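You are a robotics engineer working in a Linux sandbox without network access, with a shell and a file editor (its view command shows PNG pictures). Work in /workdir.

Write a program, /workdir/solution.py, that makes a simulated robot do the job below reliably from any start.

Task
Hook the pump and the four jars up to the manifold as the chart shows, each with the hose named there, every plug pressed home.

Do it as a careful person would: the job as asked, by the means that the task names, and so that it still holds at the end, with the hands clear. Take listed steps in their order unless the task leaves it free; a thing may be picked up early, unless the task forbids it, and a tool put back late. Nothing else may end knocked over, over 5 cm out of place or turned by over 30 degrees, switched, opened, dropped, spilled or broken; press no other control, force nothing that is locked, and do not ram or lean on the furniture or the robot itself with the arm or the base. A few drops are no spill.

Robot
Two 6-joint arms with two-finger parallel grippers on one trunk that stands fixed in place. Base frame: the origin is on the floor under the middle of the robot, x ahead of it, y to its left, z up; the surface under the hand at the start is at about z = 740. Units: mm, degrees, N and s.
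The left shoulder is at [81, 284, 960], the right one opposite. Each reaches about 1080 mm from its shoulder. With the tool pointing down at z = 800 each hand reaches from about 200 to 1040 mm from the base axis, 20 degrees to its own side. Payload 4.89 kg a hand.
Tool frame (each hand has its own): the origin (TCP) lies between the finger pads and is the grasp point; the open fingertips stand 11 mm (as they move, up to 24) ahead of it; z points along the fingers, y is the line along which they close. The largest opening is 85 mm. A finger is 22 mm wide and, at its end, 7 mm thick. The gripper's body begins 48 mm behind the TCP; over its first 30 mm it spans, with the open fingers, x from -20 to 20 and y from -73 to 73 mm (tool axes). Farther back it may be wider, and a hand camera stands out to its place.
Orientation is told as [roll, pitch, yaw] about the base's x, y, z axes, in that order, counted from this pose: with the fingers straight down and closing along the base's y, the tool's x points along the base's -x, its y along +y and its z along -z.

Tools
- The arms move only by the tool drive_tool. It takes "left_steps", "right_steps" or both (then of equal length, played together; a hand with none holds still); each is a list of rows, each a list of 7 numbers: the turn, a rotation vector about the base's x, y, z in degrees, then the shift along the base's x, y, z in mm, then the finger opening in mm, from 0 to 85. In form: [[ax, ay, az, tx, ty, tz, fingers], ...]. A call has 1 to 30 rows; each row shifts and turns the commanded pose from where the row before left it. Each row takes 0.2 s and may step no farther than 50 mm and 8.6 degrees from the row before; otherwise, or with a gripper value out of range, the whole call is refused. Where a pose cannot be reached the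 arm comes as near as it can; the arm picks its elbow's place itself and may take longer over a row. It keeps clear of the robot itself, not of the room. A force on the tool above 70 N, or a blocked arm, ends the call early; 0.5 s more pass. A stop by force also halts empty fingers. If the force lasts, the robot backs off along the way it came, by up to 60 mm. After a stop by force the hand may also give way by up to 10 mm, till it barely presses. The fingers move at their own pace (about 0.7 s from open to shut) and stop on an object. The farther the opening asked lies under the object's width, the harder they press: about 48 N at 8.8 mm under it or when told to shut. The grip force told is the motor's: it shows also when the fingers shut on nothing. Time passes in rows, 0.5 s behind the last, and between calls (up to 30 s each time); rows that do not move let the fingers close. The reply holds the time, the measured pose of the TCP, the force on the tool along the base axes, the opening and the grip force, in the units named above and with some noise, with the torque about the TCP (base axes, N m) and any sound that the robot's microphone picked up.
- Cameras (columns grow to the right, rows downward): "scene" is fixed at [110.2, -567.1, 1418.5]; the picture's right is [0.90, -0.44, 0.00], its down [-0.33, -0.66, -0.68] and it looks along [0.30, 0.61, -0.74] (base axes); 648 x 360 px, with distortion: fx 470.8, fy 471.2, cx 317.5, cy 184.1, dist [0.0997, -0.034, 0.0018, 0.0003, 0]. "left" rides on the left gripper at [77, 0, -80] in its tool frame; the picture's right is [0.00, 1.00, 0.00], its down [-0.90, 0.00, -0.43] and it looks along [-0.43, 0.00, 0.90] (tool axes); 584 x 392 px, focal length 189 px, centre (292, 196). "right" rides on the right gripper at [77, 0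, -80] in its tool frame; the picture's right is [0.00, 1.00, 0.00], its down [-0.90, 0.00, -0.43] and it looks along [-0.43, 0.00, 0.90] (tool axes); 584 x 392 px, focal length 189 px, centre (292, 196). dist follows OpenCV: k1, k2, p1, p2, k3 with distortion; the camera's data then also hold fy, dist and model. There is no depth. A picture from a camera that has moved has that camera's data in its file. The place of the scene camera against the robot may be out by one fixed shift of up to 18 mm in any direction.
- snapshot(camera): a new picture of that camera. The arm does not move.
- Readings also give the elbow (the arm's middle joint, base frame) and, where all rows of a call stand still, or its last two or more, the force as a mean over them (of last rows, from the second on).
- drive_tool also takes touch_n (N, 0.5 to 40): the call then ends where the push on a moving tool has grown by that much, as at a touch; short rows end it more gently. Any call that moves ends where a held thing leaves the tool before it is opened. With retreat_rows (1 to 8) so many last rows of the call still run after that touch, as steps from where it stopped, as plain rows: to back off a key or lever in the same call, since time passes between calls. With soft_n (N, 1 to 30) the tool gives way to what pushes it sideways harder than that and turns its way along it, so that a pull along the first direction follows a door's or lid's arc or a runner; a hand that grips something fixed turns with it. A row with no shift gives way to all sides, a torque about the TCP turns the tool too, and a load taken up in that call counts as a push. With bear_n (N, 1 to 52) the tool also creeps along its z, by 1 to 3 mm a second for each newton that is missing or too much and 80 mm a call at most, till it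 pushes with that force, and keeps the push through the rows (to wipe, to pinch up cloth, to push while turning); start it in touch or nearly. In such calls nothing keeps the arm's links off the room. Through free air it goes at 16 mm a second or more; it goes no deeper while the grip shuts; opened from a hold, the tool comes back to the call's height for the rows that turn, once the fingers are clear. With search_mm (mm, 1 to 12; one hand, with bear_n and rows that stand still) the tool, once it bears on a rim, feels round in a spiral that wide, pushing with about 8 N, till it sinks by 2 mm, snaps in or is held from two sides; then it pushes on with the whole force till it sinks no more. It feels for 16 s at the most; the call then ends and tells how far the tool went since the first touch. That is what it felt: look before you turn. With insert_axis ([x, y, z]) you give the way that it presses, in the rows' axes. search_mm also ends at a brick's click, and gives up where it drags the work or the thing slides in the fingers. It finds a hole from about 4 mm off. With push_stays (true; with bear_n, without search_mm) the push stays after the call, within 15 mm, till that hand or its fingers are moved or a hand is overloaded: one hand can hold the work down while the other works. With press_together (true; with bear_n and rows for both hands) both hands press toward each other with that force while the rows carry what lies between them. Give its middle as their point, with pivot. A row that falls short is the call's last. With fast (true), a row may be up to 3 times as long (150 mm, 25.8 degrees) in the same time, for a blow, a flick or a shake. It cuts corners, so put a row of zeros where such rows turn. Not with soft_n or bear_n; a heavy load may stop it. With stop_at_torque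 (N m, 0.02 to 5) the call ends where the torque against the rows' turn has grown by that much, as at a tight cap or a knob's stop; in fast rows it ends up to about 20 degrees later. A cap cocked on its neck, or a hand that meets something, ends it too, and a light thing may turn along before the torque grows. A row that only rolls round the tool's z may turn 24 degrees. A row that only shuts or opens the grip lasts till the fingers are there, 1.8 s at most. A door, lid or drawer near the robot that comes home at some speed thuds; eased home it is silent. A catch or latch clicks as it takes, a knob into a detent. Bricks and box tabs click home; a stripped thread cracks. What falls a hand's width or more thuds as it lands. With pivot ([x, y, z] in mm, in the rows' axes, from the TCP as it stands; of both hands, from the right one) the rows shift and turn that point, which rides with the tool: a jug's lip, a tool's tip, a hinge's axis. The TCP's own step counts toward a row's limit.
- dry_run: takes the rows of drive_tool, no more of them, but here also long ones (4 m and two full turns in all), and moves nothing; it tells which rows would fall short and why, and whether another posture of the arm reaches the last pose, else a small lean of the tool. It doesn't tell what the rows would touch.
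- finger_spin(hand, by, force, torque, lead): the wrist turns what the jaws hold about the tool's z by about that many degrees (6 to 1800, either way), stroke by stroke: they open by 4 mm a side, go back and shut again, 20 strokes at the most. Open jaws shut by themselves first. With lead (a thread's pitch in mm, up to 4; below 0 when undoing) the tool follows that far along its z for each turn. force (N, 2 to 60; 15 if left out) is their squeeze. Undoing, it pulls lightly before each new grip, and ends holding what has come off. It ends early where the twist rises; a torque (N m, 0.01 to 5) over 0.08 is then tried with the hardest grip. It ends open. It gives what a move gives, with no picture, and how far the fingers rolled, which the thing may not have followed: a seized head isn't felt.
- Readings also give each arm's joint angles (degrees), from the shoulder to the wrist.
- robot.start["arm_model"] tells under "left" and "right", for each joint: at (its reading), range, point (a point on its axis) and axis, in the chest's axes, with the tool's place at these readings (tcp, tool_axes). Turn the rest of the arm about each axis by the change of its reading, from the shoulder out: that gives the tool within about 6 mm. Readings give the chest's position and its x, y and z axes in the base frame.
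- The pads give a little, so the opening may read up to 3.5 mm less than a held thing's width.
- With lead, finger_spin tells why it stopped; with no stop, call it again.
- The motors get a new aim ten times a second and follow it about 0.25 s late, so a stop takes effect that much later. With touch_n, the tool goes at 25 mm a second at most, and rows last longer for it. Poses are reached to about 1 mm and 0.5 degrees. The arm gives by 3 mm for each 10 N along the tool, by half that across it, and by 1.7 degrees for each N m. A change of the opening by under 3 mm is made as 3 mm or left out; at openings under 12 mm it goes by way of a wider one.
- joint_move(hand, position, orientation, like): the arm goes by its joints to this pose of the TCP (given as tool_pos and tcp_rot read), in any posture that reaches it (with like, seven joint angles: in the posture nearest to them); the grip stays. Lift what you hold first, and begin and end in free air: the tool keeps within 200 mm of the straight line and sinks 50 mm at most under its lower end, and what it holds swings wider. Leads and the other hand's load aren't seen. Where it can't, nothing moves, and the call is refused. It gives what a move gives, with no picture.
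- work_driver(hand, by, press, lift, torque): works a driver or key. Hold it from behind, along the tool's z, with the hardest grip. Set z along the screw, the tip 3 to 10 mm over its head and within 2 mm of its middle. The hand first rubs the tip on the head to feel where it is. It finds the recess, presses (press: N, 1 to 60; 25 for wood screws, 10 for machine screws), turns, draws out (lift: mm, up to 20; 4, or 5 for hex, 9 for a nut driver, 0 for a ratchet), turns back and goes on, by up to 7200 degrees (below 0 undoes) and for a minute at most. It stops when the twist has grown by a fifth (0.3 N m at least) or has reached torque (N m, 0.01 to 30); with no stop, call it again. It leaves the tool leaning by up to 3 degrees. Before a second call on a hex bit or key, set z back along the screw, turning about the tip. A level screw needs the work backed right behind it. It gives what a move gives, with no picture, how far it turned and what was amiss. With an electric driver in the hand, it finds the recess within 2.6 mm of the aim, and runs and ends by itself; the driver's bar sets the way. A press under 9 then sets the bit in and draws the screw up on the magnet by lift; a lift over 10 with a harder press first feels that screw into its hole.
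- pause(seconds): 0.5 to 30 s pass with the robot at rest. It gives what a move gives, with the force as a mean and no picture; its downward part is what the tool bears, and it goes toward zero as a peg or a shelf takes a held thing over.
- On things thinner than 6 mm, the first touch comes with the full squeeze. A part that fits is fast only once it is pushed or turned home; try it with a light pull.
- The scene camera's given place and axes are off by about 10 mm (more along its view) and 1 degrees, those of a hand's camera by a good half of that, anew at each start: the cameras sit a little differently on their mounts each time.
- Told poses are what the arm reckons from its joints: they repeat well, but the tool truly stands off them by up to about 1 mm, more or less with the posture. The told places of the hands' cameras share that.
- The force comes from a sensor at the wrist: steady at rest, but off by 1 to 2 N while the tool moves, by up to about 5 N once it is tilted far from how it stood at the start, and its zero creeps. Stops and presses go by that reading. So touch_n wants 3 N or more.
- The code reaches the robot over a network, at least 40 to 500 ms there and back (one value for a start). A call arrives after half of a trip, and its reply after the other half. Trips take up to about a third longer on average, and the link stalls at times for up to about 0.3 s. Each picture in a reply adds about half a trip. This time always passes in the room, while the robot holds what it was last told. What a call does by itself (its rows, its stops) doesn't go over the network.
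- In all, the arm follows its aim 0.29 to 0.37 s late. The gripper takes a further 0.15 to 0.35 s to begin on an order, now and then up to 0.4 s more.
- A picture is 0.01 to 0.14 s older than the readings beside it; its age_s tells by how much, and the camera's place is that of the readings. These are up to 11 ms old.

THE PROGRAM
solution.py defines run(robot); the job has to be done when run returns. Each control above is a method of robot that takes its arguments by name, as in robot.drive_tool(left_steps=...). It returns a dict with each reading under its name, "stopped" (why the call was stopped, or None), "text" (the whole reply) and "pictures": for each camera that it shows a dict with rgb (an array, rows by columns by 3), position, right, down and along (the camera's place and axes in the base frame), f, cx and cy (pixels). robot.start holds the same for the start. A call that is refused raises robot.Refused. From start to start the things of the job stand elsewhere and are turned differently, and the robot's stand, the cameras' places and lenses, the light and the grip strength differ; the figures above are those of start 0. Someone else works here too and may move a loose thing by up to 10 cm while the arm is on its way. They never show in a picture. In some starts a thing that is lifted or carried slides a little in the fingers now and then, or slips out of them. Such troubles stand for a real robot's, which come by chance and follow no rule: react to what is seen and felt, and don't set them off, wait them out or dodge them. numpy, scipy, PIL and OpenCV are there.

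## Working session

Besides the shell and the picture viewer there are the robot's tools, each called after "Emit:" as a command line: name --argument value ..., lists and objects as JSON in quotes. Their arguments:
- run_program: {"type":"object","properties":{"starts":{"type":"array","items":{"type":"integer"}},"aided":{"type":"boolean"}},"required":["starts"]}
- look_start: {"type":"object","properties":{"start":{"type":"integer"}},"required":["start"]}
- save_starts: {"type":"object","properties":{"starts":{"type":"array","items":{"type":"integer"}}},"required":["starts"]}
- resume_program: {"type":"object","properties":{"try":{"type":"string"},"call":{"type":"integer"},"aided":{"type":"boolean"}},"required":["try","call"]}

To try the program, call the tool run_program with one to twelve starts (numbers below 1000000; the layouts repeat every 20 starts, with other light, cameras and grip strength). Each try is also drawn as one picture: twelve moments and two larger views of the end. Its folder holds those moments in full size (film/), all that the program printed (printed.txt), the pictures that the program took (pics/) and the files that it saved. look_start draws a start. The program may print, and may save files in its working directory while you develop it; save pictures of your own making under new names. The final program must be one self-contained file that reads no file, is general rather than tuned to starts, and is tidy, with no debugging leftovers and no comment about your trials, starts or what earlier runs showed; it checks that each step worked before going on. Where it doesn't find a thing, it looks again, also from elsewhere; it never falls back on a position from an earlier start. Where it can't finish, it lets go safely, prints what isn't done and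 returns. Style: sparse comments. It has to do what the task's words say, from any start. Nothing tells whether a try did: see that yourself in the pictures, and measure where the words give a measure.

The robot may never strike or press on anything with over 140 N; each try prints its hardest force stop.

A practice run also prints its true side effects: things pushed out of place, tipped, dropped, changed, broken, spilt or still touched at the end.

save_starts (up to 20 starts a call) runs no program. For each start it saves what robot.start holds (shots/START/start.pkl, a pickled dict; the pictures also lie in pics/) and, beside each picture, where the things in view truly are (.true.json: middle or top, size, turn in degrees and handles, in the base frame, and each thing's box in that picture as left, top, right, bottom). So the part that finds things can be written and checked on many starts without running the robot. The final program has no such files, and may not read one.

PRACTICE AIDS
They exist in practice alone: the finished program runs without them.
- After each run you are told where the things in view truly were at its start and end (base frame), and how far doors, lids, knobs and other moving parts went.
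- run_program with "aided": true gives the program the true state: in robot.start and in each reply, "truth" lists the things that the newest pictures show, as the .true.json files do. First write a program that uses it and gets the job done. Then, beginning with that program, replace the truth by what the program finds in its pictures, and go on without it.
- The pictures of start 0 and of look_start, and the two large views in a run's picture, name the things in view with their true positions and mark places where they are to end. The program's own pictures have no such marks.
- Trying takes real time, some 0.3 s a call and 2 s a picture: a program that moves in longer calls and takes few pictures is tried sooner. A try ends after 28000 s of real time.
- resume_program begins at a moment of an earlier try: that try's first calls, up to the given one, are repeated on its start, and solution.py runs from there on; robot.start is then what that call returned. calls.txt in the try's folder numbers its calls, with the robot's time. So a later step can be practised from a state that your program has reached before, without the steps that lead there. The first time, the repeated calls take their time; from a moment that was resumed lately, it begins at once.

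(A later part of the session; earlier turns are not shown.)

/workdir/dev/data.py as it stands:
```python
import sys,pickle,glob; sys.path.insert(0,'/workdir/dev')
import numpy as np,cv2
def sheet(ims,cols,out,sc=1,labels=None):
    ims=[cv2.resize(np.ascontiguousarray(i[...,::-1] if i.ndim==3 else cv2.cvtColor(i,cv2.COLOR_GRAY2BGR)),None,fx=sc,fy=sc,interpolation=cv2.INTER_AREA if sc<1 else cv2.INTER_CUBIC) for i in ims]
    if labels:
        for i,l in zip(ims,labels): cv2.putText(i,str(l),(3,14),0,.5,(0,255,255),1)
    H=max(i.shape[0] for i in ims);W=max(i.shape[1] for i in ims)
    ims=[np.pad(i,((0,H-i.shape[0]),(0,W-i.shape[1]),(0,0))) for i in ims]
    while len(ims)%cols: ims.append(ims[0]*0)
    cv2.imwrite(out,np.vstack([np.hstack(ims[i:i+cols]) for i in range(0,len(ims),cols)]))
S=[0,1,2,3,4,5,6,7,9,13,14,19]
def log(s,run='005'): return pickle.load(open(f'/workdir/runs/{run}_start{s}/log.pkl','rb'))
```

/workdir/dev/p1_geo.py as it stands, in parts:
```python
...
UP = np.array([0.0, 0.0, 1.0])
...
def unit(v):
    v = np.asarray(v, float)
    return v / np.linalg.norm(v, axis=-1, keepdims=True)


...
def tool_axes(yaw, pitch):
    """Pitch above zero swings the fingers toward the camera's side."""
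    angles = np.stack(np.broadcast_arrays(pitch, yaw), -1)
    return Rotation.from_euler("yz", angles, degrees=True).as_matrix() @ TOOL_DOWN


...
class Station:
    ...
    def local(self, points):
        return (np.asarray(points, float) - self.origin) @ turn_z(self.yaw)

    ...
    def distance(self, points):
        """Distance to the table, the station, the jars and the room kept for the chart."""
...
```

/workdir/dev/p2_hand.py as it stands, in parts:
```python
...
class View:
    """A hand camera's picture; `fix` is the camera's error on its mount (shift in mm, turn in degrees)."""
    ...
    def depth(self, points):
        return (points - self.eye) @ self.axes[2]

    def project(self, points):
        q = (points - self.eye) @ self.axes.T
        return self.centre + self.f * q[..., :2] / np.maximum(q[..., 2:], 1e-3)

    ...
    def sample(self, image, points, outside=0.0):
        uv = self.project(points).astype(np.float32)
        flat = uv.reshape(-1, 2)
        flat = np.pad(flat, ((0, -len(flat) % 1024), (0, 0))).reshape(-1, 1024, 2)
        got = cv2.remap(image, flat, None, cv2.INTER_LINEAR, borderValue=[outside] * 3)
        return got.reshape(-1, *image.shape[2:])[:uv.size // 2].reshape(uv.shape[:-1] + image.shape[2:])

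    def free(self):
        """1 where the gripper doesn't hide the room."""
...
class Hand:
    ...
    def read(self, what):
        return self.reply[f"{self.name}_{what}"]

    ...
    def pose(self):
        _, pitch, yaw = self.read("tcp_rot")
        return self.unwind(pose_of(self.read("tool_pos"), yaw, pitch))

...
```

View /tmp/a.png

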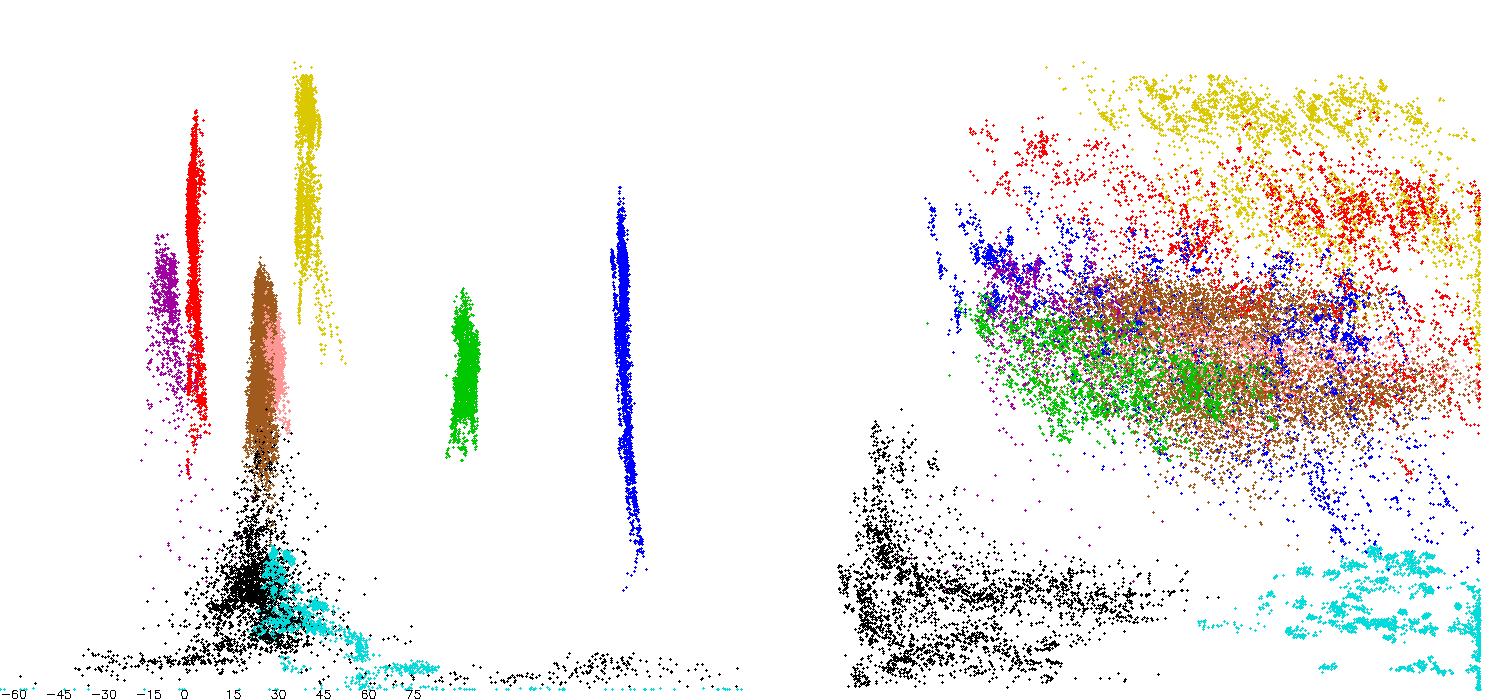

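```bash
cd /workdir/dev; cat > p4_plug.py <<'EOF'


BODY_HALF, BODY_RADIUS, TIP_AHEAD, HOSE_RADIUS = 13.0, 8.8, 27.0, 3.2


class Plug:
    """The middle of a plug's body and the direction of its barb."""

    def __init__(self, centre, axis, quality=1.0):
        self.centre, self.axis, self.quality = np.array(centre, float), unit(axis), quality

    def at(self, ahead):
        return self.centre + np.multiply.outer(ahead, self.axis)

    def into(self, pose):
        axes = tool_axes(*pose[3:])
        return Plug((self.centre - pose[:3]) @ axes, self.axis @ axes, self.quality)

    def out_of(self, pose):
        axes = tool_axes(*pose[3:])
        return Plug(pose[:3] + axes @ self.centre, axes @ self.axis, self.quality)

    def heading(self):
        """Yaw of a hand that comes from the hose's side, and how far the barb points down."""
        return np.degrees([np.arctan2(-self.axis[1], -self.axis[0]), np.arcsin(-self.axis[2])])


def ramp(x, zero, one):
    return np.clip((x - zero) / (one - zero), 0, 1)


def colour_mask(view, colour):
    """0 to 1 for each pixel; reds and yellows are judged against the hue of the wood."""
    hsv = cv2.cvtColor(cv2.GaussianBlur(view.rgb.astype(np.float32) / 255, (0, 0), 0.5), cv2.COLOR_RGB2HSV)
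    hue, sat, val = (hsv[..., 0] + 60) % 360 - 60, hsv[..., 1], hsv[..., 2]
    woody = (sat > 0.3) & (val > 0.2) & (hue > 15) & (hue < 35)
    wood = np.median(hue[woody]) if woody.sum() > 3000 else 26.0
    lit = ramp(val, 0.05, 0.09)
    if colour == "red":
        return ramp(hue, wood - 9, wood - 16) * ramp(hue, -9, -3) * ramp(sat, 0.25, 0.45) * lit
    if colour == "yellow":
        return ramp(hue, wood + 6, wood + 11) * ramp(hue, 75, 62) * ramp(sat, 0.4, 0.6) * lit
    if colour == "green":
        return ramp(hue, 70, 100) * ramp(hue, 175, 155) * ramp(sat, 0.12, 0.32) * lit
    if colour == "blue":
        return ramp(hue, 180, 200) * ramp(hue, 260, 240) * ramp(sat, 0.1, 0.35) * lit
    around = cv2.blur(cv2.morphologyEx(val, cv2.MORPH_CLOSE, np.ones((51, 51), np.uint8)), (15, 15))
    return ramp(val / (around + 0.02), 0.62, 0.42) * ramp(sat * val / (val + 0.06), 0.36, 0.24)


class Sight:
    """One colour in one view."""

    def __init__(self, view, colour, free=None):
        self.view = view
        self.free = view.free() if free is None else free
        self.mask = (colour_mask(view, colour) * self.free).astype(np.float32)
        self.sums = cv2.integral(self.mask).astype(np.float32)

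    def box_mean(self, uv, half):
        high = np.array(self.mask.shape[::-1])
        (x0, y0), (x1, y1) = (np.clip(np.round(uv + 0.5 + s * half[:, None]), 0, high).astype(int).T
                              for s in (-1, 1))
        s = self.sums
        return (s[y1, x1] - s[y0, x1] - s[y1, x0] + s[y0, x0]) / np.maximum((x1 - x0) * (y1 - y0), 1)

    def lump(self, points):
        """How much a plug-sized lump of the colour shows at each point; NaN where it isn't in view."""
        uv = self.view.project(points)
        scale = self.view.f / np.maximum(self.view.depth(points), 40)
        score = self.box_mean(uv, 7 * scale) - np.maximum(self.box_mean(uv, 26 * scale) - 0.25, 0)
        return np.where(self.view.sample(self.free, points) > 0.5, score, np.nan)

    def outside(self, pixels, plug, back, front, radius):
        """Signed pixel distance to the outline of a cylinder on the plug's axis."""
        side = unit(np.cross(plug.axis, plug.centre - self.view.eye))
        t = np.arange(16)[:, None] * np.pi / 8
        ring = radius * (np.cos(t) * side + np.sin(t) * np.cross(plug.axis, side))
        uv = self.view.project(np.concatenate([plug.at(back) + ring, plug.at(front) + ring]))
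        edge = uv[0] - uv[8]
        t = np.arctan2(edge[1], edge[0]) + np.arange(24) * np.pi / 12
        normals = np.array([np.cos(t), np.sin(t)])
        return (pixels @ normals - (uv @ normals).max(0)).max(1)

    def drawn(self, pixels, plug):
        away = np.minimum(self.outside(pixels, plug, -BODY_HALF, BODY_HALF, BODY_RADIUS),
                          self.outside(pixels, plug, -BODY_HALF - 16, -BODY_HALF, HOSE_RADIUS))
        return 0.5 - 0.5 * np.tanh(away / 1.2)

    def patch(self, plug, rim):
        """The pixels on and round a plug, less its barb and what the gripper hides, with their mask."""
        middle = self.view.project(plug.centre)
        scale = self.view.f / max(self.view.depth(plug.centre), 60)
        low = np.maximum(middle - 48 * scale, 0).astype(int)
        high = np.minimum(middle + 48 * scale, self.mask.shape[::-1]).astype(int)
        pixels = np.mgrid[low[0]:max(high[0], low[0]), low[1]:max(high[1], low[1])].reshape(2, -1).T
        body = self.outside(pixels, plug, -BODY_HALF, BODY_HALF, BODY_RADIUS)
        keep = np.minimum(body, self.outside(pixels, plug, -BODY_HALF - 10, 0, HOSE_RADIUS)) < rim * scale
        keep &= self.outside(pixels, plug, BODY_HALF, TIP_AHEAD + 1, 4.2) > 0
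        pixels = pixels[keep & (self.free[pixels[:, 1], pixels[:, 0]] > 0)]
        return pixels.astype(float), self.mask[pixels[:, 1], pixels[:, 0]]

    def overlap(self, plug):
        pixels, seen = self.patch(plug, 4)
        drawn = self.drawn(pixels, plug)
        scale = self.view.f / max(self.view.depth(plug.centre), 60)
        if drawn.sum() < 130 * scale ** 2:
            return np.nan
        return np.minimum(drawn, seen).sum() / np.maximum(drawn, seen).sum()

    def hose_behind(self, plug):
        side = unit(np.cross(plug.axis, plug.centre - self.view.eye))
        back = np.arange(20.0, 46.0, 2.0)
        fan = plug.at(-back)[:, None] + np.outer(back - 16, np.linspace(-0.45, 0.45, 9))[..., None] * side
        return self.view.sample(self.mask, fan).max(1).mean()


def fit_plug(sights, plug, moves=None, rims=(7, 4)):
    """Refines a plug's place; `moves` holds the allowed changes as rows of shift (mm) and axis."""
    for rim in rims:
        across = np.linalg.svd(plug.axis[None])[2][1:]
        basis = moves if moves is not None else np.block([[np.eye(3), np.zeros((3, 3))],
                                                          [np.zeros((2, 3)), across / 20]])
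        patches = [sight.patch(plug, rim) for sight in sights]

        def moved(x, start=plug):
            return Plug(start.centre + x @ basis[:, :3], start.axis + x @ basis[:, 3:])

        def misses(x):
            trial = moved(x - 10)
            return np.concatenate([s.drawn(pixels, trial) - seen for s, (pixels, seen) in zip(sights, patches)]
                                  + [0.12 * (x - 10)])

        plug = moved(least_squares(misses, np.full(len(basis), 10.0), diff_step=0.01, xtol=1e-3,
                                   max_nfev=20).x - 10)
    overlaps = np.array([sight.overlap(plug) for sight in sights])
    overlaps = overlaps[~np.isnan(overlaps)]
    plug.quality = np.sort(overlaps)[-2:].mean() if len(overlaps) >= min(2, len(sights)) else 0.0
    return plug


def likely_axis(sights, centre):
    axes = np.array([tool_axes(yaw, dip)[:, 0] for dip in range(-60, 61, 30) for yaw in range(0, 360, 15)]
                    + [UP, -UP])
    ahead, aside, weight = np.array(
        [(a, s, 1.0) for a in (-10, -5, 5, 10) for s in (-6, 0, 6)]
        + [(a, s, -0.7) for a in (-9, 0, 9) for s in (-13, 13)]
        + [(a, s, -0.7) for a in (-19, 18) for s in (-8, 8)]
        + [(-a, 0, 1.2) for a in (17, 21, 25, 30, 35)] + [(a, 0, -0.7) for a in (30, 35)]).T
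    score = -1.5 * np.abs(axes[:, 2])
    for sight in sights:
        side = unit(np.cross(axes, centre - sight.view.eye) + 1e-6)
        points = centre + axes[:, None] * ahead[:, None] + side[:, None] * aside[:, None]
        score += sight.view.sample(sight.mask, points) @ weight
    return axes[score.argmax()]


def find_plugs(sights, station, low, high, most=5):
    """Plugs of the sights' colour within a box of the base frame, the clearest first."""
    cell = 4.0
    points = np.stack(np.meshgrid(*(np.arange(a, b, cell) for a, b in zip(low, high)), indexing="ij"), -1)
    points = points.reshape(-1, 3)
    lumps = np.array([sight.lump(points) for sight in sights])
    ranked = -np.sort(-np.nan_to_num(lumps, nan=-1), axis=0)
    keep = ranked[1] > 0.4
    points, score = points[keep], np.nanmean(lumps[:, keep], axis=0) + ranked[1, keep]
    gap = station.distance(points)
    points, score = points[gap > 3], (score - gap / 400)[gap > 3]
    plugs = []
    while len(points) and most:
        most -= 1
        centre = points[score.argmax()]
        near = (np.linalg.norm(points - centre, axis=1) < 14) & (score > score.max() - 0.25)
        centre = points[near].mean(0)
        plug = fit_plug(sights, Plug(centre, likely_axis(sights, centre)))
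        turned = Plug(plug.centre, -plug.axis)
        if sum(s.hose_behind(turned) - s.hose_behind(plug) for s in sights) > 0:
            plug = fit_plug(sights, turned)
        if plug.quality > 0.55 and all(np.linalg.norm(plug.centre - p.centre) > 13 for p in plugs):
            plugs.append(plug)
        far = np.linalg.norm((points - centre) * [1, 1, 0.6], axis=1) > 18
        points, score = points[far], score[far]
    return sorted(plugs, key=lambda p: -p.quality)
EOF
cat > t_pl.py <<'EOF'
from data import *
import time
exec(''.join(open(f'/workdir/dev/{p}.py').read() for p in ('p1_geo','p2_hand','p3_station','p4_plug')))
FIX=pickle.load(open('/tmp/fix.pkl','rb')); ims=[]
for s in S:
    L=log(s); t=time.time(); E={0:[],1:[]}; extra=[]
    for h,cols in (('left',['black','yellow']),('right',['green','red','blue'])):
        fix,o,yaw=FIX[s,h]; st=Station(o,yaw)
        ls=[l for l in L if l['tag']=='mat' and l['hand']==h]
        vs=[View(l['pic'],l['pose'],l['op'],fix) for l in ls]
        for c in cols:
            T=np.unique([t['centre'] for l in L for t in l['truth'] if t['name']==c+' hose plug'],axis=0)
            for k in (0,1):
                si=[Sight(v,c) for v in vs[2*k:2*k+2]]
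                y=o[1]+(330 if h=='left' else -350)
                P=find_plugs(si,st,[o[0]-250,y-250,744],[o[0]+130,y+250,880])
                for p in P:
                    d=p.at(7)-T; i=np.linalg.norm(d,axis=1).argmin()
                    if np.linalg.norm(d[i])<8: E[k].append([*d[i],p.heading()[1],p.quality])
                    else: extra.append((c,k,st.local(p.centre).round().tolist(),p.heading().round().tolist(),round(p.quality,2)))
                if k==1 and s in(0,13,5) and c in('black','yellow','red'): ims.append(np.vstack([si[0].view.rgb[60:250,100:484],np.dstack([si[0].mask*255*.8+50*si[0].free]*3).astype('u1')[60:250,100:484]]))
    print(s,round(time.time()-t),*[f'| n{len(E[k])} mean{np.mean(E[k],0).round(1)[:4]} max{np.abs(E[k]).max(0).round(1)[:4]} q{np.min(E[k],0)[4]:.2f}' for k in E],extra)
sheet(ims,3,'/tmp/a.png',1.2)
EOF
python3 t_pl.py
```

```text
0 11 | n10 mean[-1.7  0.5 -2.5  3.2] max[2.1 1.3 4.8 9.2] q0.76 | n10 mean[-1.1  1.2 -1.   2.5] max[ 2.   4.4  4.9 10.1] q0.75 [('black', 0, [-123.0, 303.0, 62.0], [2.0, 10.0], np.float64(0.72)), ('black', 0, [24.0, 61.0, 32.0], [-91.0, -21.0], np.float64(0.7)), ('black', 0, [26.0, 167.0, 28.0], [-102.0, -4.0], np.float64(0.64)), ('black', 1, [-120.0, 303.0, 43.0], [1.0, 10.0], np.float64(0.74)), ('yellow', 0, [-122.0, 362.0, 64.0], [-5.0, -48.0], np.float64(0.57)), ('yellow', 1, [-120.0, 361.0, 42.0], [2.0, 7.0], np.float64(0.66)), ('green', 1, [-154.0, -289.0, 47.0], [-12.0, 7.0], np.float64(0.65)), ('red', 0, [-169.0, -352.0, 68.0], [-17.0, 47.0], np.float64(0.56)), ('red', 1, [-167.0, -349.0, 47.0], [-9.0, 7.0], np.float64(0.62)), ('blue', 0, [-176.0, -415.0, 62.0], [149.0, 47.0], np.float64(0.56)), ('blue', 1, [-181.0, -409.0, 44.0], [-179.0, -57.0], np.float64(0.63))]
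1 9 | n10 mean[-1.1 -0.2 -3.4  3.5] max[1.4 1.4 5.9 7.4] q0.78 | n8 mean[-1.5  0.4 -1.1  0.4] max[ 1.9  6.2  3.3 10.1] q0.75 [('black', 0, [-108.0, 294.0, 67.0], [3.0, 13.0], np.float64(0.7)), ('black', 0, [37.0, 168.0, 20.0], [32.0, -17.0], np.float64(0.65)), ('black', 0, [46.0, 89.0, 26.0], [-117.0, 4.0], np.float64(0.6)), ('black', 1, [-98.0, 270.0, 20.0], [-14.0, -11.0], np.float64(0.74)), ('black', 1, [-112.0, 295.0, 52.0], [-1.0, -1.0], np.float64(0.72)), ('yellow', 0, [-106.0, 355.0, 67.0], [2.0, 17.0], np.float64(0.6)), ('yellow', 1, [-92.0, 339.0, 13.0], [-177.0, 0.0], np.float64(0.81)), ('green', 0, [-160.0, -283.0, 68.0], [1.0, 5.0], np.float64(0.63)), ('green', 1, [-156.0, -282.0, 48.0], [-1.0, 3.0], np.float64(0.67)), ('red', 0, [-166.0, -346.0, 65.0], [2.0, 21.0], np.float64(0.63)), ('red', 1, [-162.0, -344.0, 46.0], [1.0, 7.0], np.float64(0.61)), ('blue', 0, [-170.0, -408.0, 68.0], [1.0, 5.0], np.float64(0.62)), ('blue', 1, [-166.0, -404.0, 49.0], [1.0, 2.0], np.float64(0.68))]
2 9 | n10 mean[-0.9  0.1 -1.5  1.7] max[1.6 1.1 3.5 6.4] q0.76 | n10 mean[-1.   0.7  0.1  1.4] max[1.9 4.3 2.5 4.7] q0.76 [('black', 0, [28.0, 72.0, 38.0], [-175.0, 25.0], np.float64(0.72)), ('black', 0, [-127.0, 288.0, 64.0], [-18.0, -23.0], np.float64(0.65)), ('black', 0, [-233.0, 159.0, 43.0], [-120.0, -59.0], np.float64(0.64)), ('black', 1, [-126.0, 289.0, 46.0], [2.0, 10.0], np.float64(0.77)), ('yellow', 0, [-129.0, 350.0, 64.0], [0.0, 14.0], np.float64(0.63)), ('yellow', 1, [-128.0, 347.0, 44.0], [0.0, 8.0], np.float64(0.67)), ('green', 0, [-128.0, -302.0, 73.0], [161.0, -67.0], np.float64(0.61)), ('green', 1, [-125.0, -302.0, 40.0], [-24.0, -61.0], np.float64(0.57)), ('red', 0, [-125.0, -363.0, 65.0], [4.0, 10.0], np.float64(0.63)), ('red', 1, [-124.0, -361.0, 46.0], [3.0, 9.0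], np.float64(0.68)), ('blue', 0, [-121.0, -424.0, 70.0], [-33.0, -54.0], np.float64(0.56)), ('blue', 1, [-117.0, -421.0, 39.0], [-6.0, -68.0], np.float64(0.59))]
3 9 | n8 mean[-0.8 -0.2 -1.1  0.8] max[1.9 1.  2.6 7.6] q0.79 | n10 mean[-1.   0.5 -2.3  2.5] max[1.9 3.2 5.1 9.7] q0.75 [('black', 0, [-145.0, 263.0, 18.0], [-18.0, -15.0], np.float64(0.76)), ('black', 0, [-144.0, 301.0, 20.0], [-16.0, -21.0], np.float64(0.75)), ('black', 0, [-146.0, 294.0, 69.0], [-34.0, -39.0], np.float64(0.74)), ('black', 0, [41.0, 175.0, 22.0], [-128.0, -1.0], np.float64(0.69)), ('black', 0, [26.0, 164.0, 26.0], [50.0, -5.0], np.float64(0.66)), ('black', 1, [-144.0, 291.0, 45.0], [-4.0, 12.0], np.float64(0.7)), ('black', 1, [-97.0, 256.0, 12.0], [176.0, 10.0], np.float64(0.56)), ('yellow', 0, [-144.0, 351.0, 63.0], [-3.0, 8.0], np.float64(0.64)), ('yellow', 1, [-142.0, 349.0, 44.0], [-2.0, 9.0], np.float64(0.66)), ('green', 0, [-102.0, -294.0, 64.0], [-172.0, 46.0], np.float64(0.56)), ('green', 1, [-109.0, -293.0, 45.0], [-13.0, 9.0], np.float64(0.65)), ('red', 0, [-122.0, -356.0, 68.0], [-12.0, 20.0], np.float64(0.57)), ('red', 1, [-122.0, -353.0, 45.0], [-11.0, 8.0], np.float64(0.6)), ('blue', 1, [-135.0, -414.0, 47.0], [-4.0, 13.0], np.float64(0.65))]
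4 9 | n10 mean[-1.3  0.9 -1.3  0.2] max[2.  3.6 3.8 9.4] q0.74 | n10 mean[-1.4  0.6 -1.9  2.3] max[ 2.   1.7  7.5 12.1] q0.75 [('black', 0, [-143.0, 286.0, 72.0], [1.0, -2.0], np.float64(0.64)), ('black', 0, [-234.0, 199.0, 55.0], [104.0, 76.0], np.float64(0.59)), ('black', 1, [-141.0, 284.0, 44.0], [7.0, 26.0], np.float64(0.68)), ('yellow', 0, [-143.0, 345.0, 64.0], [-174.0, 40.0], np.float64(0.62)), ('yellow', 1, [-147.0, 342.0, 47.0], [5.0, 9.0], np.float64(0.64)), ('green', 0, [-157.0, -287.0, 66.0], [-0.0, 6.0], np.float64(0.65)), ('green', 1, [-153.0, -286.0, 47.0], [-2.0, 2.0], np.float64(0.68)), ('red', 0, [-158.0, -350.0, 66.0], [-0.0, 6.0], np.float64(0.62)), ('red', 1, [-154.0, -348.0, 46.0], [-1.0, 6.0], np.float64(0.59)), ('blue', 0, [-158.0, -412.0, 67.0], [-3.0, 4.0], np.float64(0.61)), ('blue', 1, [-155.0, -408.0, 48.0], [-0.0, 2.0], np.float64(0.68))]
5 10 | n10 mean[-1.3  0.  -1.6  0.1] max[1.9 0.9 6.4 7.2] q0.76 | n10 mean[-0.7  0.4 -1.2  4.6] max[ 1.8  1.9  7.1 23.5] q0.72 [('black', 0, [33.0, 79.0, 41.0], [-158.0, 9.0], np.float64(0.76)), ('black', 0, [44.0, 178.0, 24.0], [-146.0, 16.0], np.float64(0.67)), ('black', 0, [-126.0, 292.0, 59.0], [-3.0, 65.0], np.float64(0.61)), ('black', 1, [-121.0, 293.0, 43.0], [29.0, -55.0], np.float64(0.6)), ('yellow', 0, [-130.0, 352.0, 65.0], [1.0, 14.0], np.float64(0.61)), ('yellow', 1, [-129.0, 349.0, 46.0], [1.0, 12.0], np.float64(0.63)), ('green', 0, [-152.0, -290.0, 65.0], [4.0, 5.0], np.float64(0.65)), ('green', 1, [-150.0, -289.0, 45.0], [1.0, 7.0], np.float64(0.66)), ('red', 0, [-147.0, -353.0, 65.0], [4.0, 8.0], np.float64(0.65)), ('red', 1, [-145.0, -350.0, 45.0], [4.0, 9.0], np.float64(0.66)), ('blue', 0, [-142.0, -415.0, 65.0], [4.0, 6.0], np.float64(0.62)), ('blue', 1, [-140.0, -411.0, 47.0], [7.0, 3.0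], np.float64(0.67))]
6 10 | n10 mean[-1.1 -0.5 -3.3 -0.4] max[2.4 3.3 5.5 7.4] q0.74 | n10 mean[-1.   0.1 -1.9  2.9] max[ 2.9  2.   5.4 23.3] q0.75 [('black', 0, [-128.0, 285.0, 68.0], [1.0, -1.0], np.float64(0.64)), ('black', 0, [-233.0, 158.0, 23.0], [92.0, -56.0], np.float64(0.62)), ('black', 0, [-229.0, 168.0, 34.0], [-130.0, -75.0], np.float64(0.62)), ('black', 1, [-126.0, 285.0, 42.0], [4.0, 20.0], np.float64(0.71)), ('yellow', 0, [-135.0, 345.0, 64.0], [4.0, 14.0], np.float64(0.64)), ('yellow', 1, [-132.0, 343.0, 45.0], [3.0, 10.0], np.float64(0.66)), ('green', 0, [-130.0, -300.0, 63.0], [0.0, 8.0], np.float64(0.62)), ('green', 1, [-129.0, -299.0, 45.0], [-2.0, 8.0], np.float64(0.65)), ('red', 0, [-130.0, -363.0, 64.0], [0.0, 8.0], np.float64(0.66)), ('red', 1, [-130.0, -360.0, 45.0], [0.0, 9.0], np.float64(0.68)), ('blue', 0, [-129.0, -427.0, 64.0], [3.0, 11.0], np.float64(0.61)), ('blue', 1, [-129.0, -422.0, 45.0], [3.0, 5.0], np.float64(0.65))]
7 9 | n8 mean[-1.   0.  -1.1  0.3] max[1.6 0.8 3.2 5.5] q0.76 | n9 mean[-0.8  0.3 -0.7  1.9] max[ 2.1  2.   6.5 15.7] q0.79 [('black', 0, [-144.0, 246.0, 17.0], [-12.0, -10.0], np.float64(0.78)), ('black', 0, [-146.0, 285.0, 22.0], [-14.0, -22.0], np.float64(0.77)), ('black', 0, [18.0, 106.0, 63.0], [-122.0, -19.0], np.float64(0.72)), ('black', 0, [-149.0, 281.0, 70.0], [-34.0, -41.0], np.float64(0.68)), ('black', 0, [25.0, 172.0, 35.0], [31.0, -21.0], np.float64(0.66)), ('black', 1, [-144.0, 280.0, 10.0], [5.0, 22.0], np.float64(0.77)), ('black', 1, [-147.0, 279.0, 44.0], [2.0, 19.0], np.float64(0.73)), ('black', 1, [-90.0, 287.0, 8.0], [15.0, 9.0], np.float64(0.57)), ('yellow', 0, [-151.0, 339.0, 65.0], [0.0, 11.0], np.float64(0.63)), ('yellow', 1, [-149.0, 336.0, 45.0], [1.0, 11.0], np.float64(0.66)), ('green', 0, [-149.0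, -289.0, 66.0], [-4.0, 9.0], np.float64(0.65)), ('green', 1, [-145.0, -288.0, 46.0], [-5.0, 3.0], np.float64(0.67)), ('red', 0, [-152.0, -352.0, 64.0], [-2.0, 10.0], np.float64(0.65)), ('red', 1, [-148.0, -349.0, 45.0], [-3.0, 8.0], np.float64(0.64)), ('blue', 0, [-154.0, -414.0, 65.0], [-3.0, 9.0], np.float64(0.6)), ('blue', 1, [-151.0, -411.0, 46.0], [0.0, 4.0], np.float64(0.69))]
9 10 | n10 mean[-1.5  0.7 -3.   0.1] max[3.4 2.9 4.6 9.6] q0.76 | n10 mean[-1.5  1.1 -1.4  0.5] max[3.4 3.7 3.2 3.4] q0.73 [('black', 0, [-133.0, 284.0, 66.0], [-0.0, -0.0], np.float64(0.71)), ('black', 0, [-227.0, 157.0, 16.0], [-94.0, 7.0], np.float64(0.71)), ('black', 0, [33.0, 74.0, 30.0], [-123.0, 2.0], np.float64(0.67)), ('black', 1, [-129.0, 284.0, 47.0], [6.0, 7.0], np.float64(0.78)), ('yellow', 0, [-135.0, 345.0, 64.0], [1.0, 11.0], np.float64(0.64)), ('yellow', 1, [-132.0, 342.0, 45.0], [1.0, 11.0], np.float64(0.66)), ('green', 0, [-133.0, -288.0, 64.0], [-3.0, 14.0], np.float64(0.61)), ('green', 1, [-131.0, -286.0, 45.0], [-4.0, 10.0], np.float64(0.66)), ('red', 0, [-135.0, -351.0, 65.0], [-1.0, 13.0], np.float64(0.64)), ('red', 1, [-133.0, -348.0, 45.0], [-1.0, 9.0], np.float64(0.67)), ('blue', 0, [-136.0, -414.0, 65.0], [1.0, 12.0], np.float64(0.6)), ('blue', 1, [-135.0, -409.0, 46.0], [0.0, 6.0], np.float64(0.65))]
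13 9 | n10 mean[-1.1 -0.7 -2.3  0. ] max[1.9 1.5 5.8 6.6] q0.74 | n10 mean[-1.1  0.7 -0.4 -0.5] max[1.8 7.1 3.5 5. ] q0.73 [('black', 1, [-114.0, 296.0, 45.0], [11.0, 9.0], np.float64(0.68)), ('yellow', 1, [-131.0, 352.0, 45.0], [8.0, 10.0], np.float64(0.59)), ('green', 0, [-154.0, -295.0, 68.0], [0.0, 8.0], np.float64(0.63)), ('green', 1, [-151.0, -294.0, 49.0], [-2.0, 5.0], np.float64(0.66)), ('red', 0, [-155.0, -358.0, 68.0], [-1.0, 8.0], np.float64(0.63)), ('red', 1, [-151.0, -355.0, 49.0], [-0.0, 6.0], np.float64(0.64)), ('blue', 0, [-155.0, -420.0, 69.0], [1.0, 7.0], np.float64(0.6)), ('blue', 1, [-151.0, -416.0, 50.0], [2.0, 3.0], np.float64(0.66))]
14 9 | n8 mean[-1.8 -0.1 -0.8 -1.7] max[2.2 0.7 2.6 5.9] q0.79 | n10 mean[-1.9  0.4 -1.1  0.8] max[2.3 2.4 3.5 6.7] q0.77 [('black', 0, [-150.0, 257.0, 23.0], [-12.0, -19.0], np.float64(0.75)), ('black', 0, [38.0, 174.0, 24.0], [21.0, -10.0], np.float64(0.74)), ('black', 0, [14.0, 98.0, 58.0], [-109.0, -15.0], np.float64(0.68)), ('black', 0, [22.0, 173.0, 36.0], [22.0, -27.0], np.float64(0.68)), ('black', 0, [-236.0, 176.0, 41.0], [41.0, 58.0], np.float64(0.63)), ('black', 1, [-149.0, 284.0, 50.0], [6.0, 6.0], np.float64(0.71)), ('black', 1, [-232.0, 176.0, 19.0], [112.0, -55.0], np.float64(0.65)), ('yellow', 0, [-156.0, 346.0, 69.0], [2.0, 7.0], np.float64(0.61)), ('yellow', 0, [41.0, 175.0, 86.0], [-9.0, -37.0], np.float64(0.59)), ('yellow', 1, [-152.0, 344.0, 48.0], [2.0, 8.0], np.float64(0.62)), ('green', 0, [-157.0, -302.0, 66.0], [2.0, 7.0], np.float64(0.63)), ('green', 1, [-154.0, -301.0, 47.0], [-0.0, 6.0], np.float64(0.65)), ('red', 0, [-155.0, -365.0, 67.0], [1.0, 7.0], np.float64(0.65)), ('red', 1, [-152.0, -362.0, 48.0], [1.0, 6.0], np.float64(0.66)), ('blue', 0, [-154.0, -428.0, 67.0], [3.0, 6.0], np.float64(0.62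)), ('blue', 1, [-150.0, -424.0, 48.0], [4.0, 3.0], np.float64(0.65))]
19 10 | n8 mean[-1.6 -0.4 -1.9  2.2] max[2.4 1.  4.1 8.4] q0.69 | n9 mean[-1.7  0.8 -1.3  2.4] max[2.5 5.4 2.6 5.8] q0.78 [('black', 0, [-86.0, 268.0, 6.0], [22.0, 26.0], np.float64(0.81)), ('black', 0, [-99.0, 304.0, 9.0], [18.0, 11.0], np.float64(0.74)), ('black', 0, [-104.0, 300.0, 63.0], [21.0, 37.0], np.float64(0.62)), ('black', 1, [-98.0, 304.0, 9.0], [19.0, 19.0], np.float64(0.71)), ('yellow', 0, [-126.0, 355.0, 68.0], [18.0, 20.0], np.float64(0.58)), ('yellow', 1, [-126.0, 353.0, 45.0], [14.0, 13.0], np.float64(0.61)), ('green', 0, [-121.0, -292.0, 70.0], [150.0, -68.0], np.float64(0.55)), ('green', 1, [-119.0, -287.0, 44.0], [28.0, -31.0], np.float64(0.57)), ('red', 0, [-128.0, -353.0, 65.0], [-4.0, 14.0], np.float64(0.64)), ('red', 1, [-125.0, -350.0, 44.0], [-1.0, 1.0], np.float64(0.62)), ('blue', 1, [-130.0, -411.0, 46.0], [1.0, 12.0], np.float64(0.65))]
```

View /tmp/a.png

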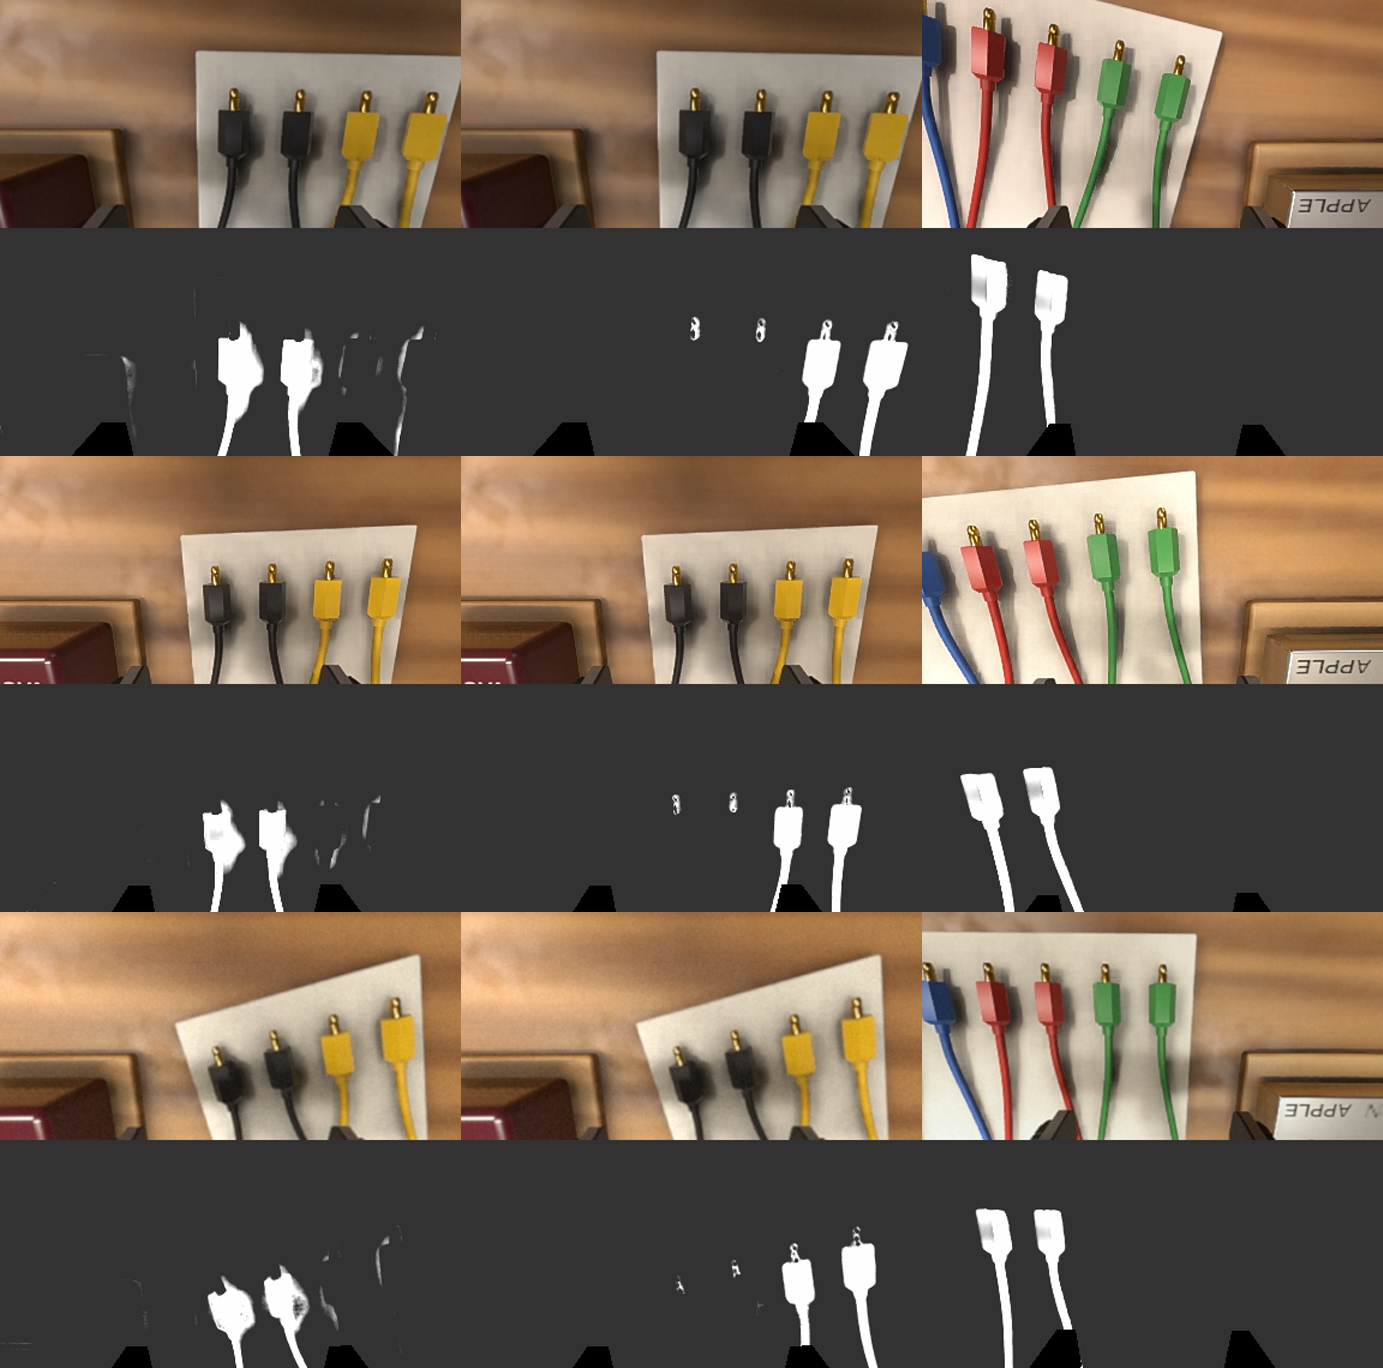

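```bash
cd /workdir/dev; python3 - <<'EOF'
s=open('p4_plug.py').read()
s=s.replace("13.0, 8.8, 27.0, 3.2","14.0, 8.9, 26.0, 3.3")
s=s.replace("""    return ramp(val / (around + 0.02), 0.62, 0.42) * ramp(sat * val / (val + 0.06), 0.36, 0.24)
""","""    grey = ramp(sat * val / (val + 0.06), 0.36, 0.24)
    mask = ramp(val / (around + 0.02), 0.5, 0.3) * grey
    return cv2.morphologyEx(mask, cv2.MORPH_CLOSE, cv2.getStructuringElement(cv2.MORPH_ELLIPSE, (7, 7)))
""")
s=s.replace("""    def drawn(self, pixels, plug):""","""    def drawn(self, pixels, plug, swell):""")
s=s.replace("np.tanh(away / 1.2)","np.tanh((away - swell) / 1.2)")
s=s.replace("""    def overlap(self, plug):""","""    def overlap(self, plug, swell):""").replace("drawn = self.drawn(pixels, plug)","drawn = self.drawn(pixels, plug, swell)")
a=s.index("    for rim in rims:"); b=s.index("    overlaps = overlaps[~")
s=s[:a]+'''    swell = 0.3
    for rim in rims:
        across = np.linalg.svd(plug.axis[None])[2][1:]
        basis = moves if moves is not None else np.block([[np.eye(3), np.zeros((3, 3))],
                                                          [np.zeros((2, 3)), across / 20]])
        patches = [sight.patch(plug, rim) for sight in sights]

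        def moved(x, start=plug):
            return Plug(start.centre + x[1:] @ basis[:, :3], start.axis + x[1:] @ basis[:, 3:])

        def misses(x):
            trial = moved(x)
            off = [s.drawn(pixels, trial, x[0]) - seen for s, (pixels, seen) in zip(sights, patches)]
            return np.concatenate(off + [[4 * (x[0] - 0.3)], 0.1 * x[1:]])

        x = np.append(swell, np.zeros(len(basis)))
        for _ in range(10):
            now = misses(x)
            slope = np.array([misses(x + 0.2 * e) - misses(x - 0.2 * e) for e in np.eye(len(x))]).T / 0.4
            step = -np.linalg.lstsq(slope, now, rcond=None)[0]
            x += min((step * k for k in (0.5, 1, 2, 4)), key=lambda d: np.square(misses(x + d)).sum())
            if np.abs(step).max() < 0.05:
                break
        plug, swell = moved(x), x[0]
    overlaps = np.array([sight.overlap(plug, min(swell, 1.0)) for sight in sights])
'''+s[b:]
open('p4_plug.py','w').write(s)
EOF
cat > t_pl.py <<'EOF'
from data import *
import time
exec(''.join(open(f'/workdir/dev/{p}.py').read() for p in ('p1_geo','p2_hand','p3_station','p4_plug')))
FIX=pickle.load(open('/tmp/fix.pkl','rb')); ims=[]; E={}; t=time.time(); rng=np.random.default_rng(0)
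for s in S:
    L=log(s)
    for h,cols in (('left',['black','yellow']),('right',['green','red'])):
        fix,o,yaw=FIX[s,h]; st=Station(o,yaw)
        vs=[View(l['pic'],l['pose'],l['op'],fix) for l in L if l['tag']=='mat' and l['hand']==h]
        for c in cols:
            T=np.unique([t['centre'] for l in L for t in l['truth'] if t['name']==c+' hose plug'],axis=0)
            ax=unit(np.cross(T[0]-T[1],UP)); ax*=-np.sign(ax[0])
            si=[Sight(v,c) for v in vs[2:]]
            for tc in T:
                p=fit_plug(si,Plug(tc-6*ax+rng.normal(0,2.5,3),ax+rng.normal(0,.12,3)))
                E.setdefault(c,[]).append([*(p.at(6)-tc),*(p.heading()-Plug(tc,ax).heading()),p.quality])
            if c=='black':
                im=si[0].view.rgb.copy(); m=np.dstack([si[0].mask*255]*3).astype('u1'); u=si[0].view.project(T.mean(0)).astype(int)
                ims.append(np.vstack([a[u[1]-40:u[1]+50,u[0]-55:u[0]+55] for a in (im,m)]))
np.set_printoptions(suppress=True,precision=2,linewidth=150)
for c in E: print(c,np.mean(E[c],0),np.std(E[c],0),np.abs(E[c]).max(0),np.min(E[c],0)[-1])
print(time.time()-t)
sheet(ims,6,'/tmp/a.png',2.2)
EOF
python3 t_pl.py
```

```text
black [ 1.21  1.29 -6.84 -0.18 13.84  0.77] [1.5  1.4  2.56 3.31 6.79 0.03] [ 3.36  5.88 10.04 12.49 21.62  0.83] 0.7024681875944963
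yellow [-0.32  0.19 -1.9  -0.27  2.49  0.88] [0.43 0.58 0.82 0.56 1.58 0.01] [1.36 1.71 3.06 1.32 5.57 0.9 ] 0.8495877736258757
green [-0.04 -0.14 -0.17  0.51 -0.34  0.88] [0.59 0.57 1.16 0.73 1.38 0.01] [1.64 1.18 2.2  2.01 2.39 0.9 ] 0.8651342468372648
red [-0.02 -0.05 -1.37 -0.22  2.27  0.87] [0.47 0.44 0.97 0.58 1.55 0.01] [0.88 1.05 2.99 1.17 4.35 0.89] 0.8235043402461828
16.528563976287842
```

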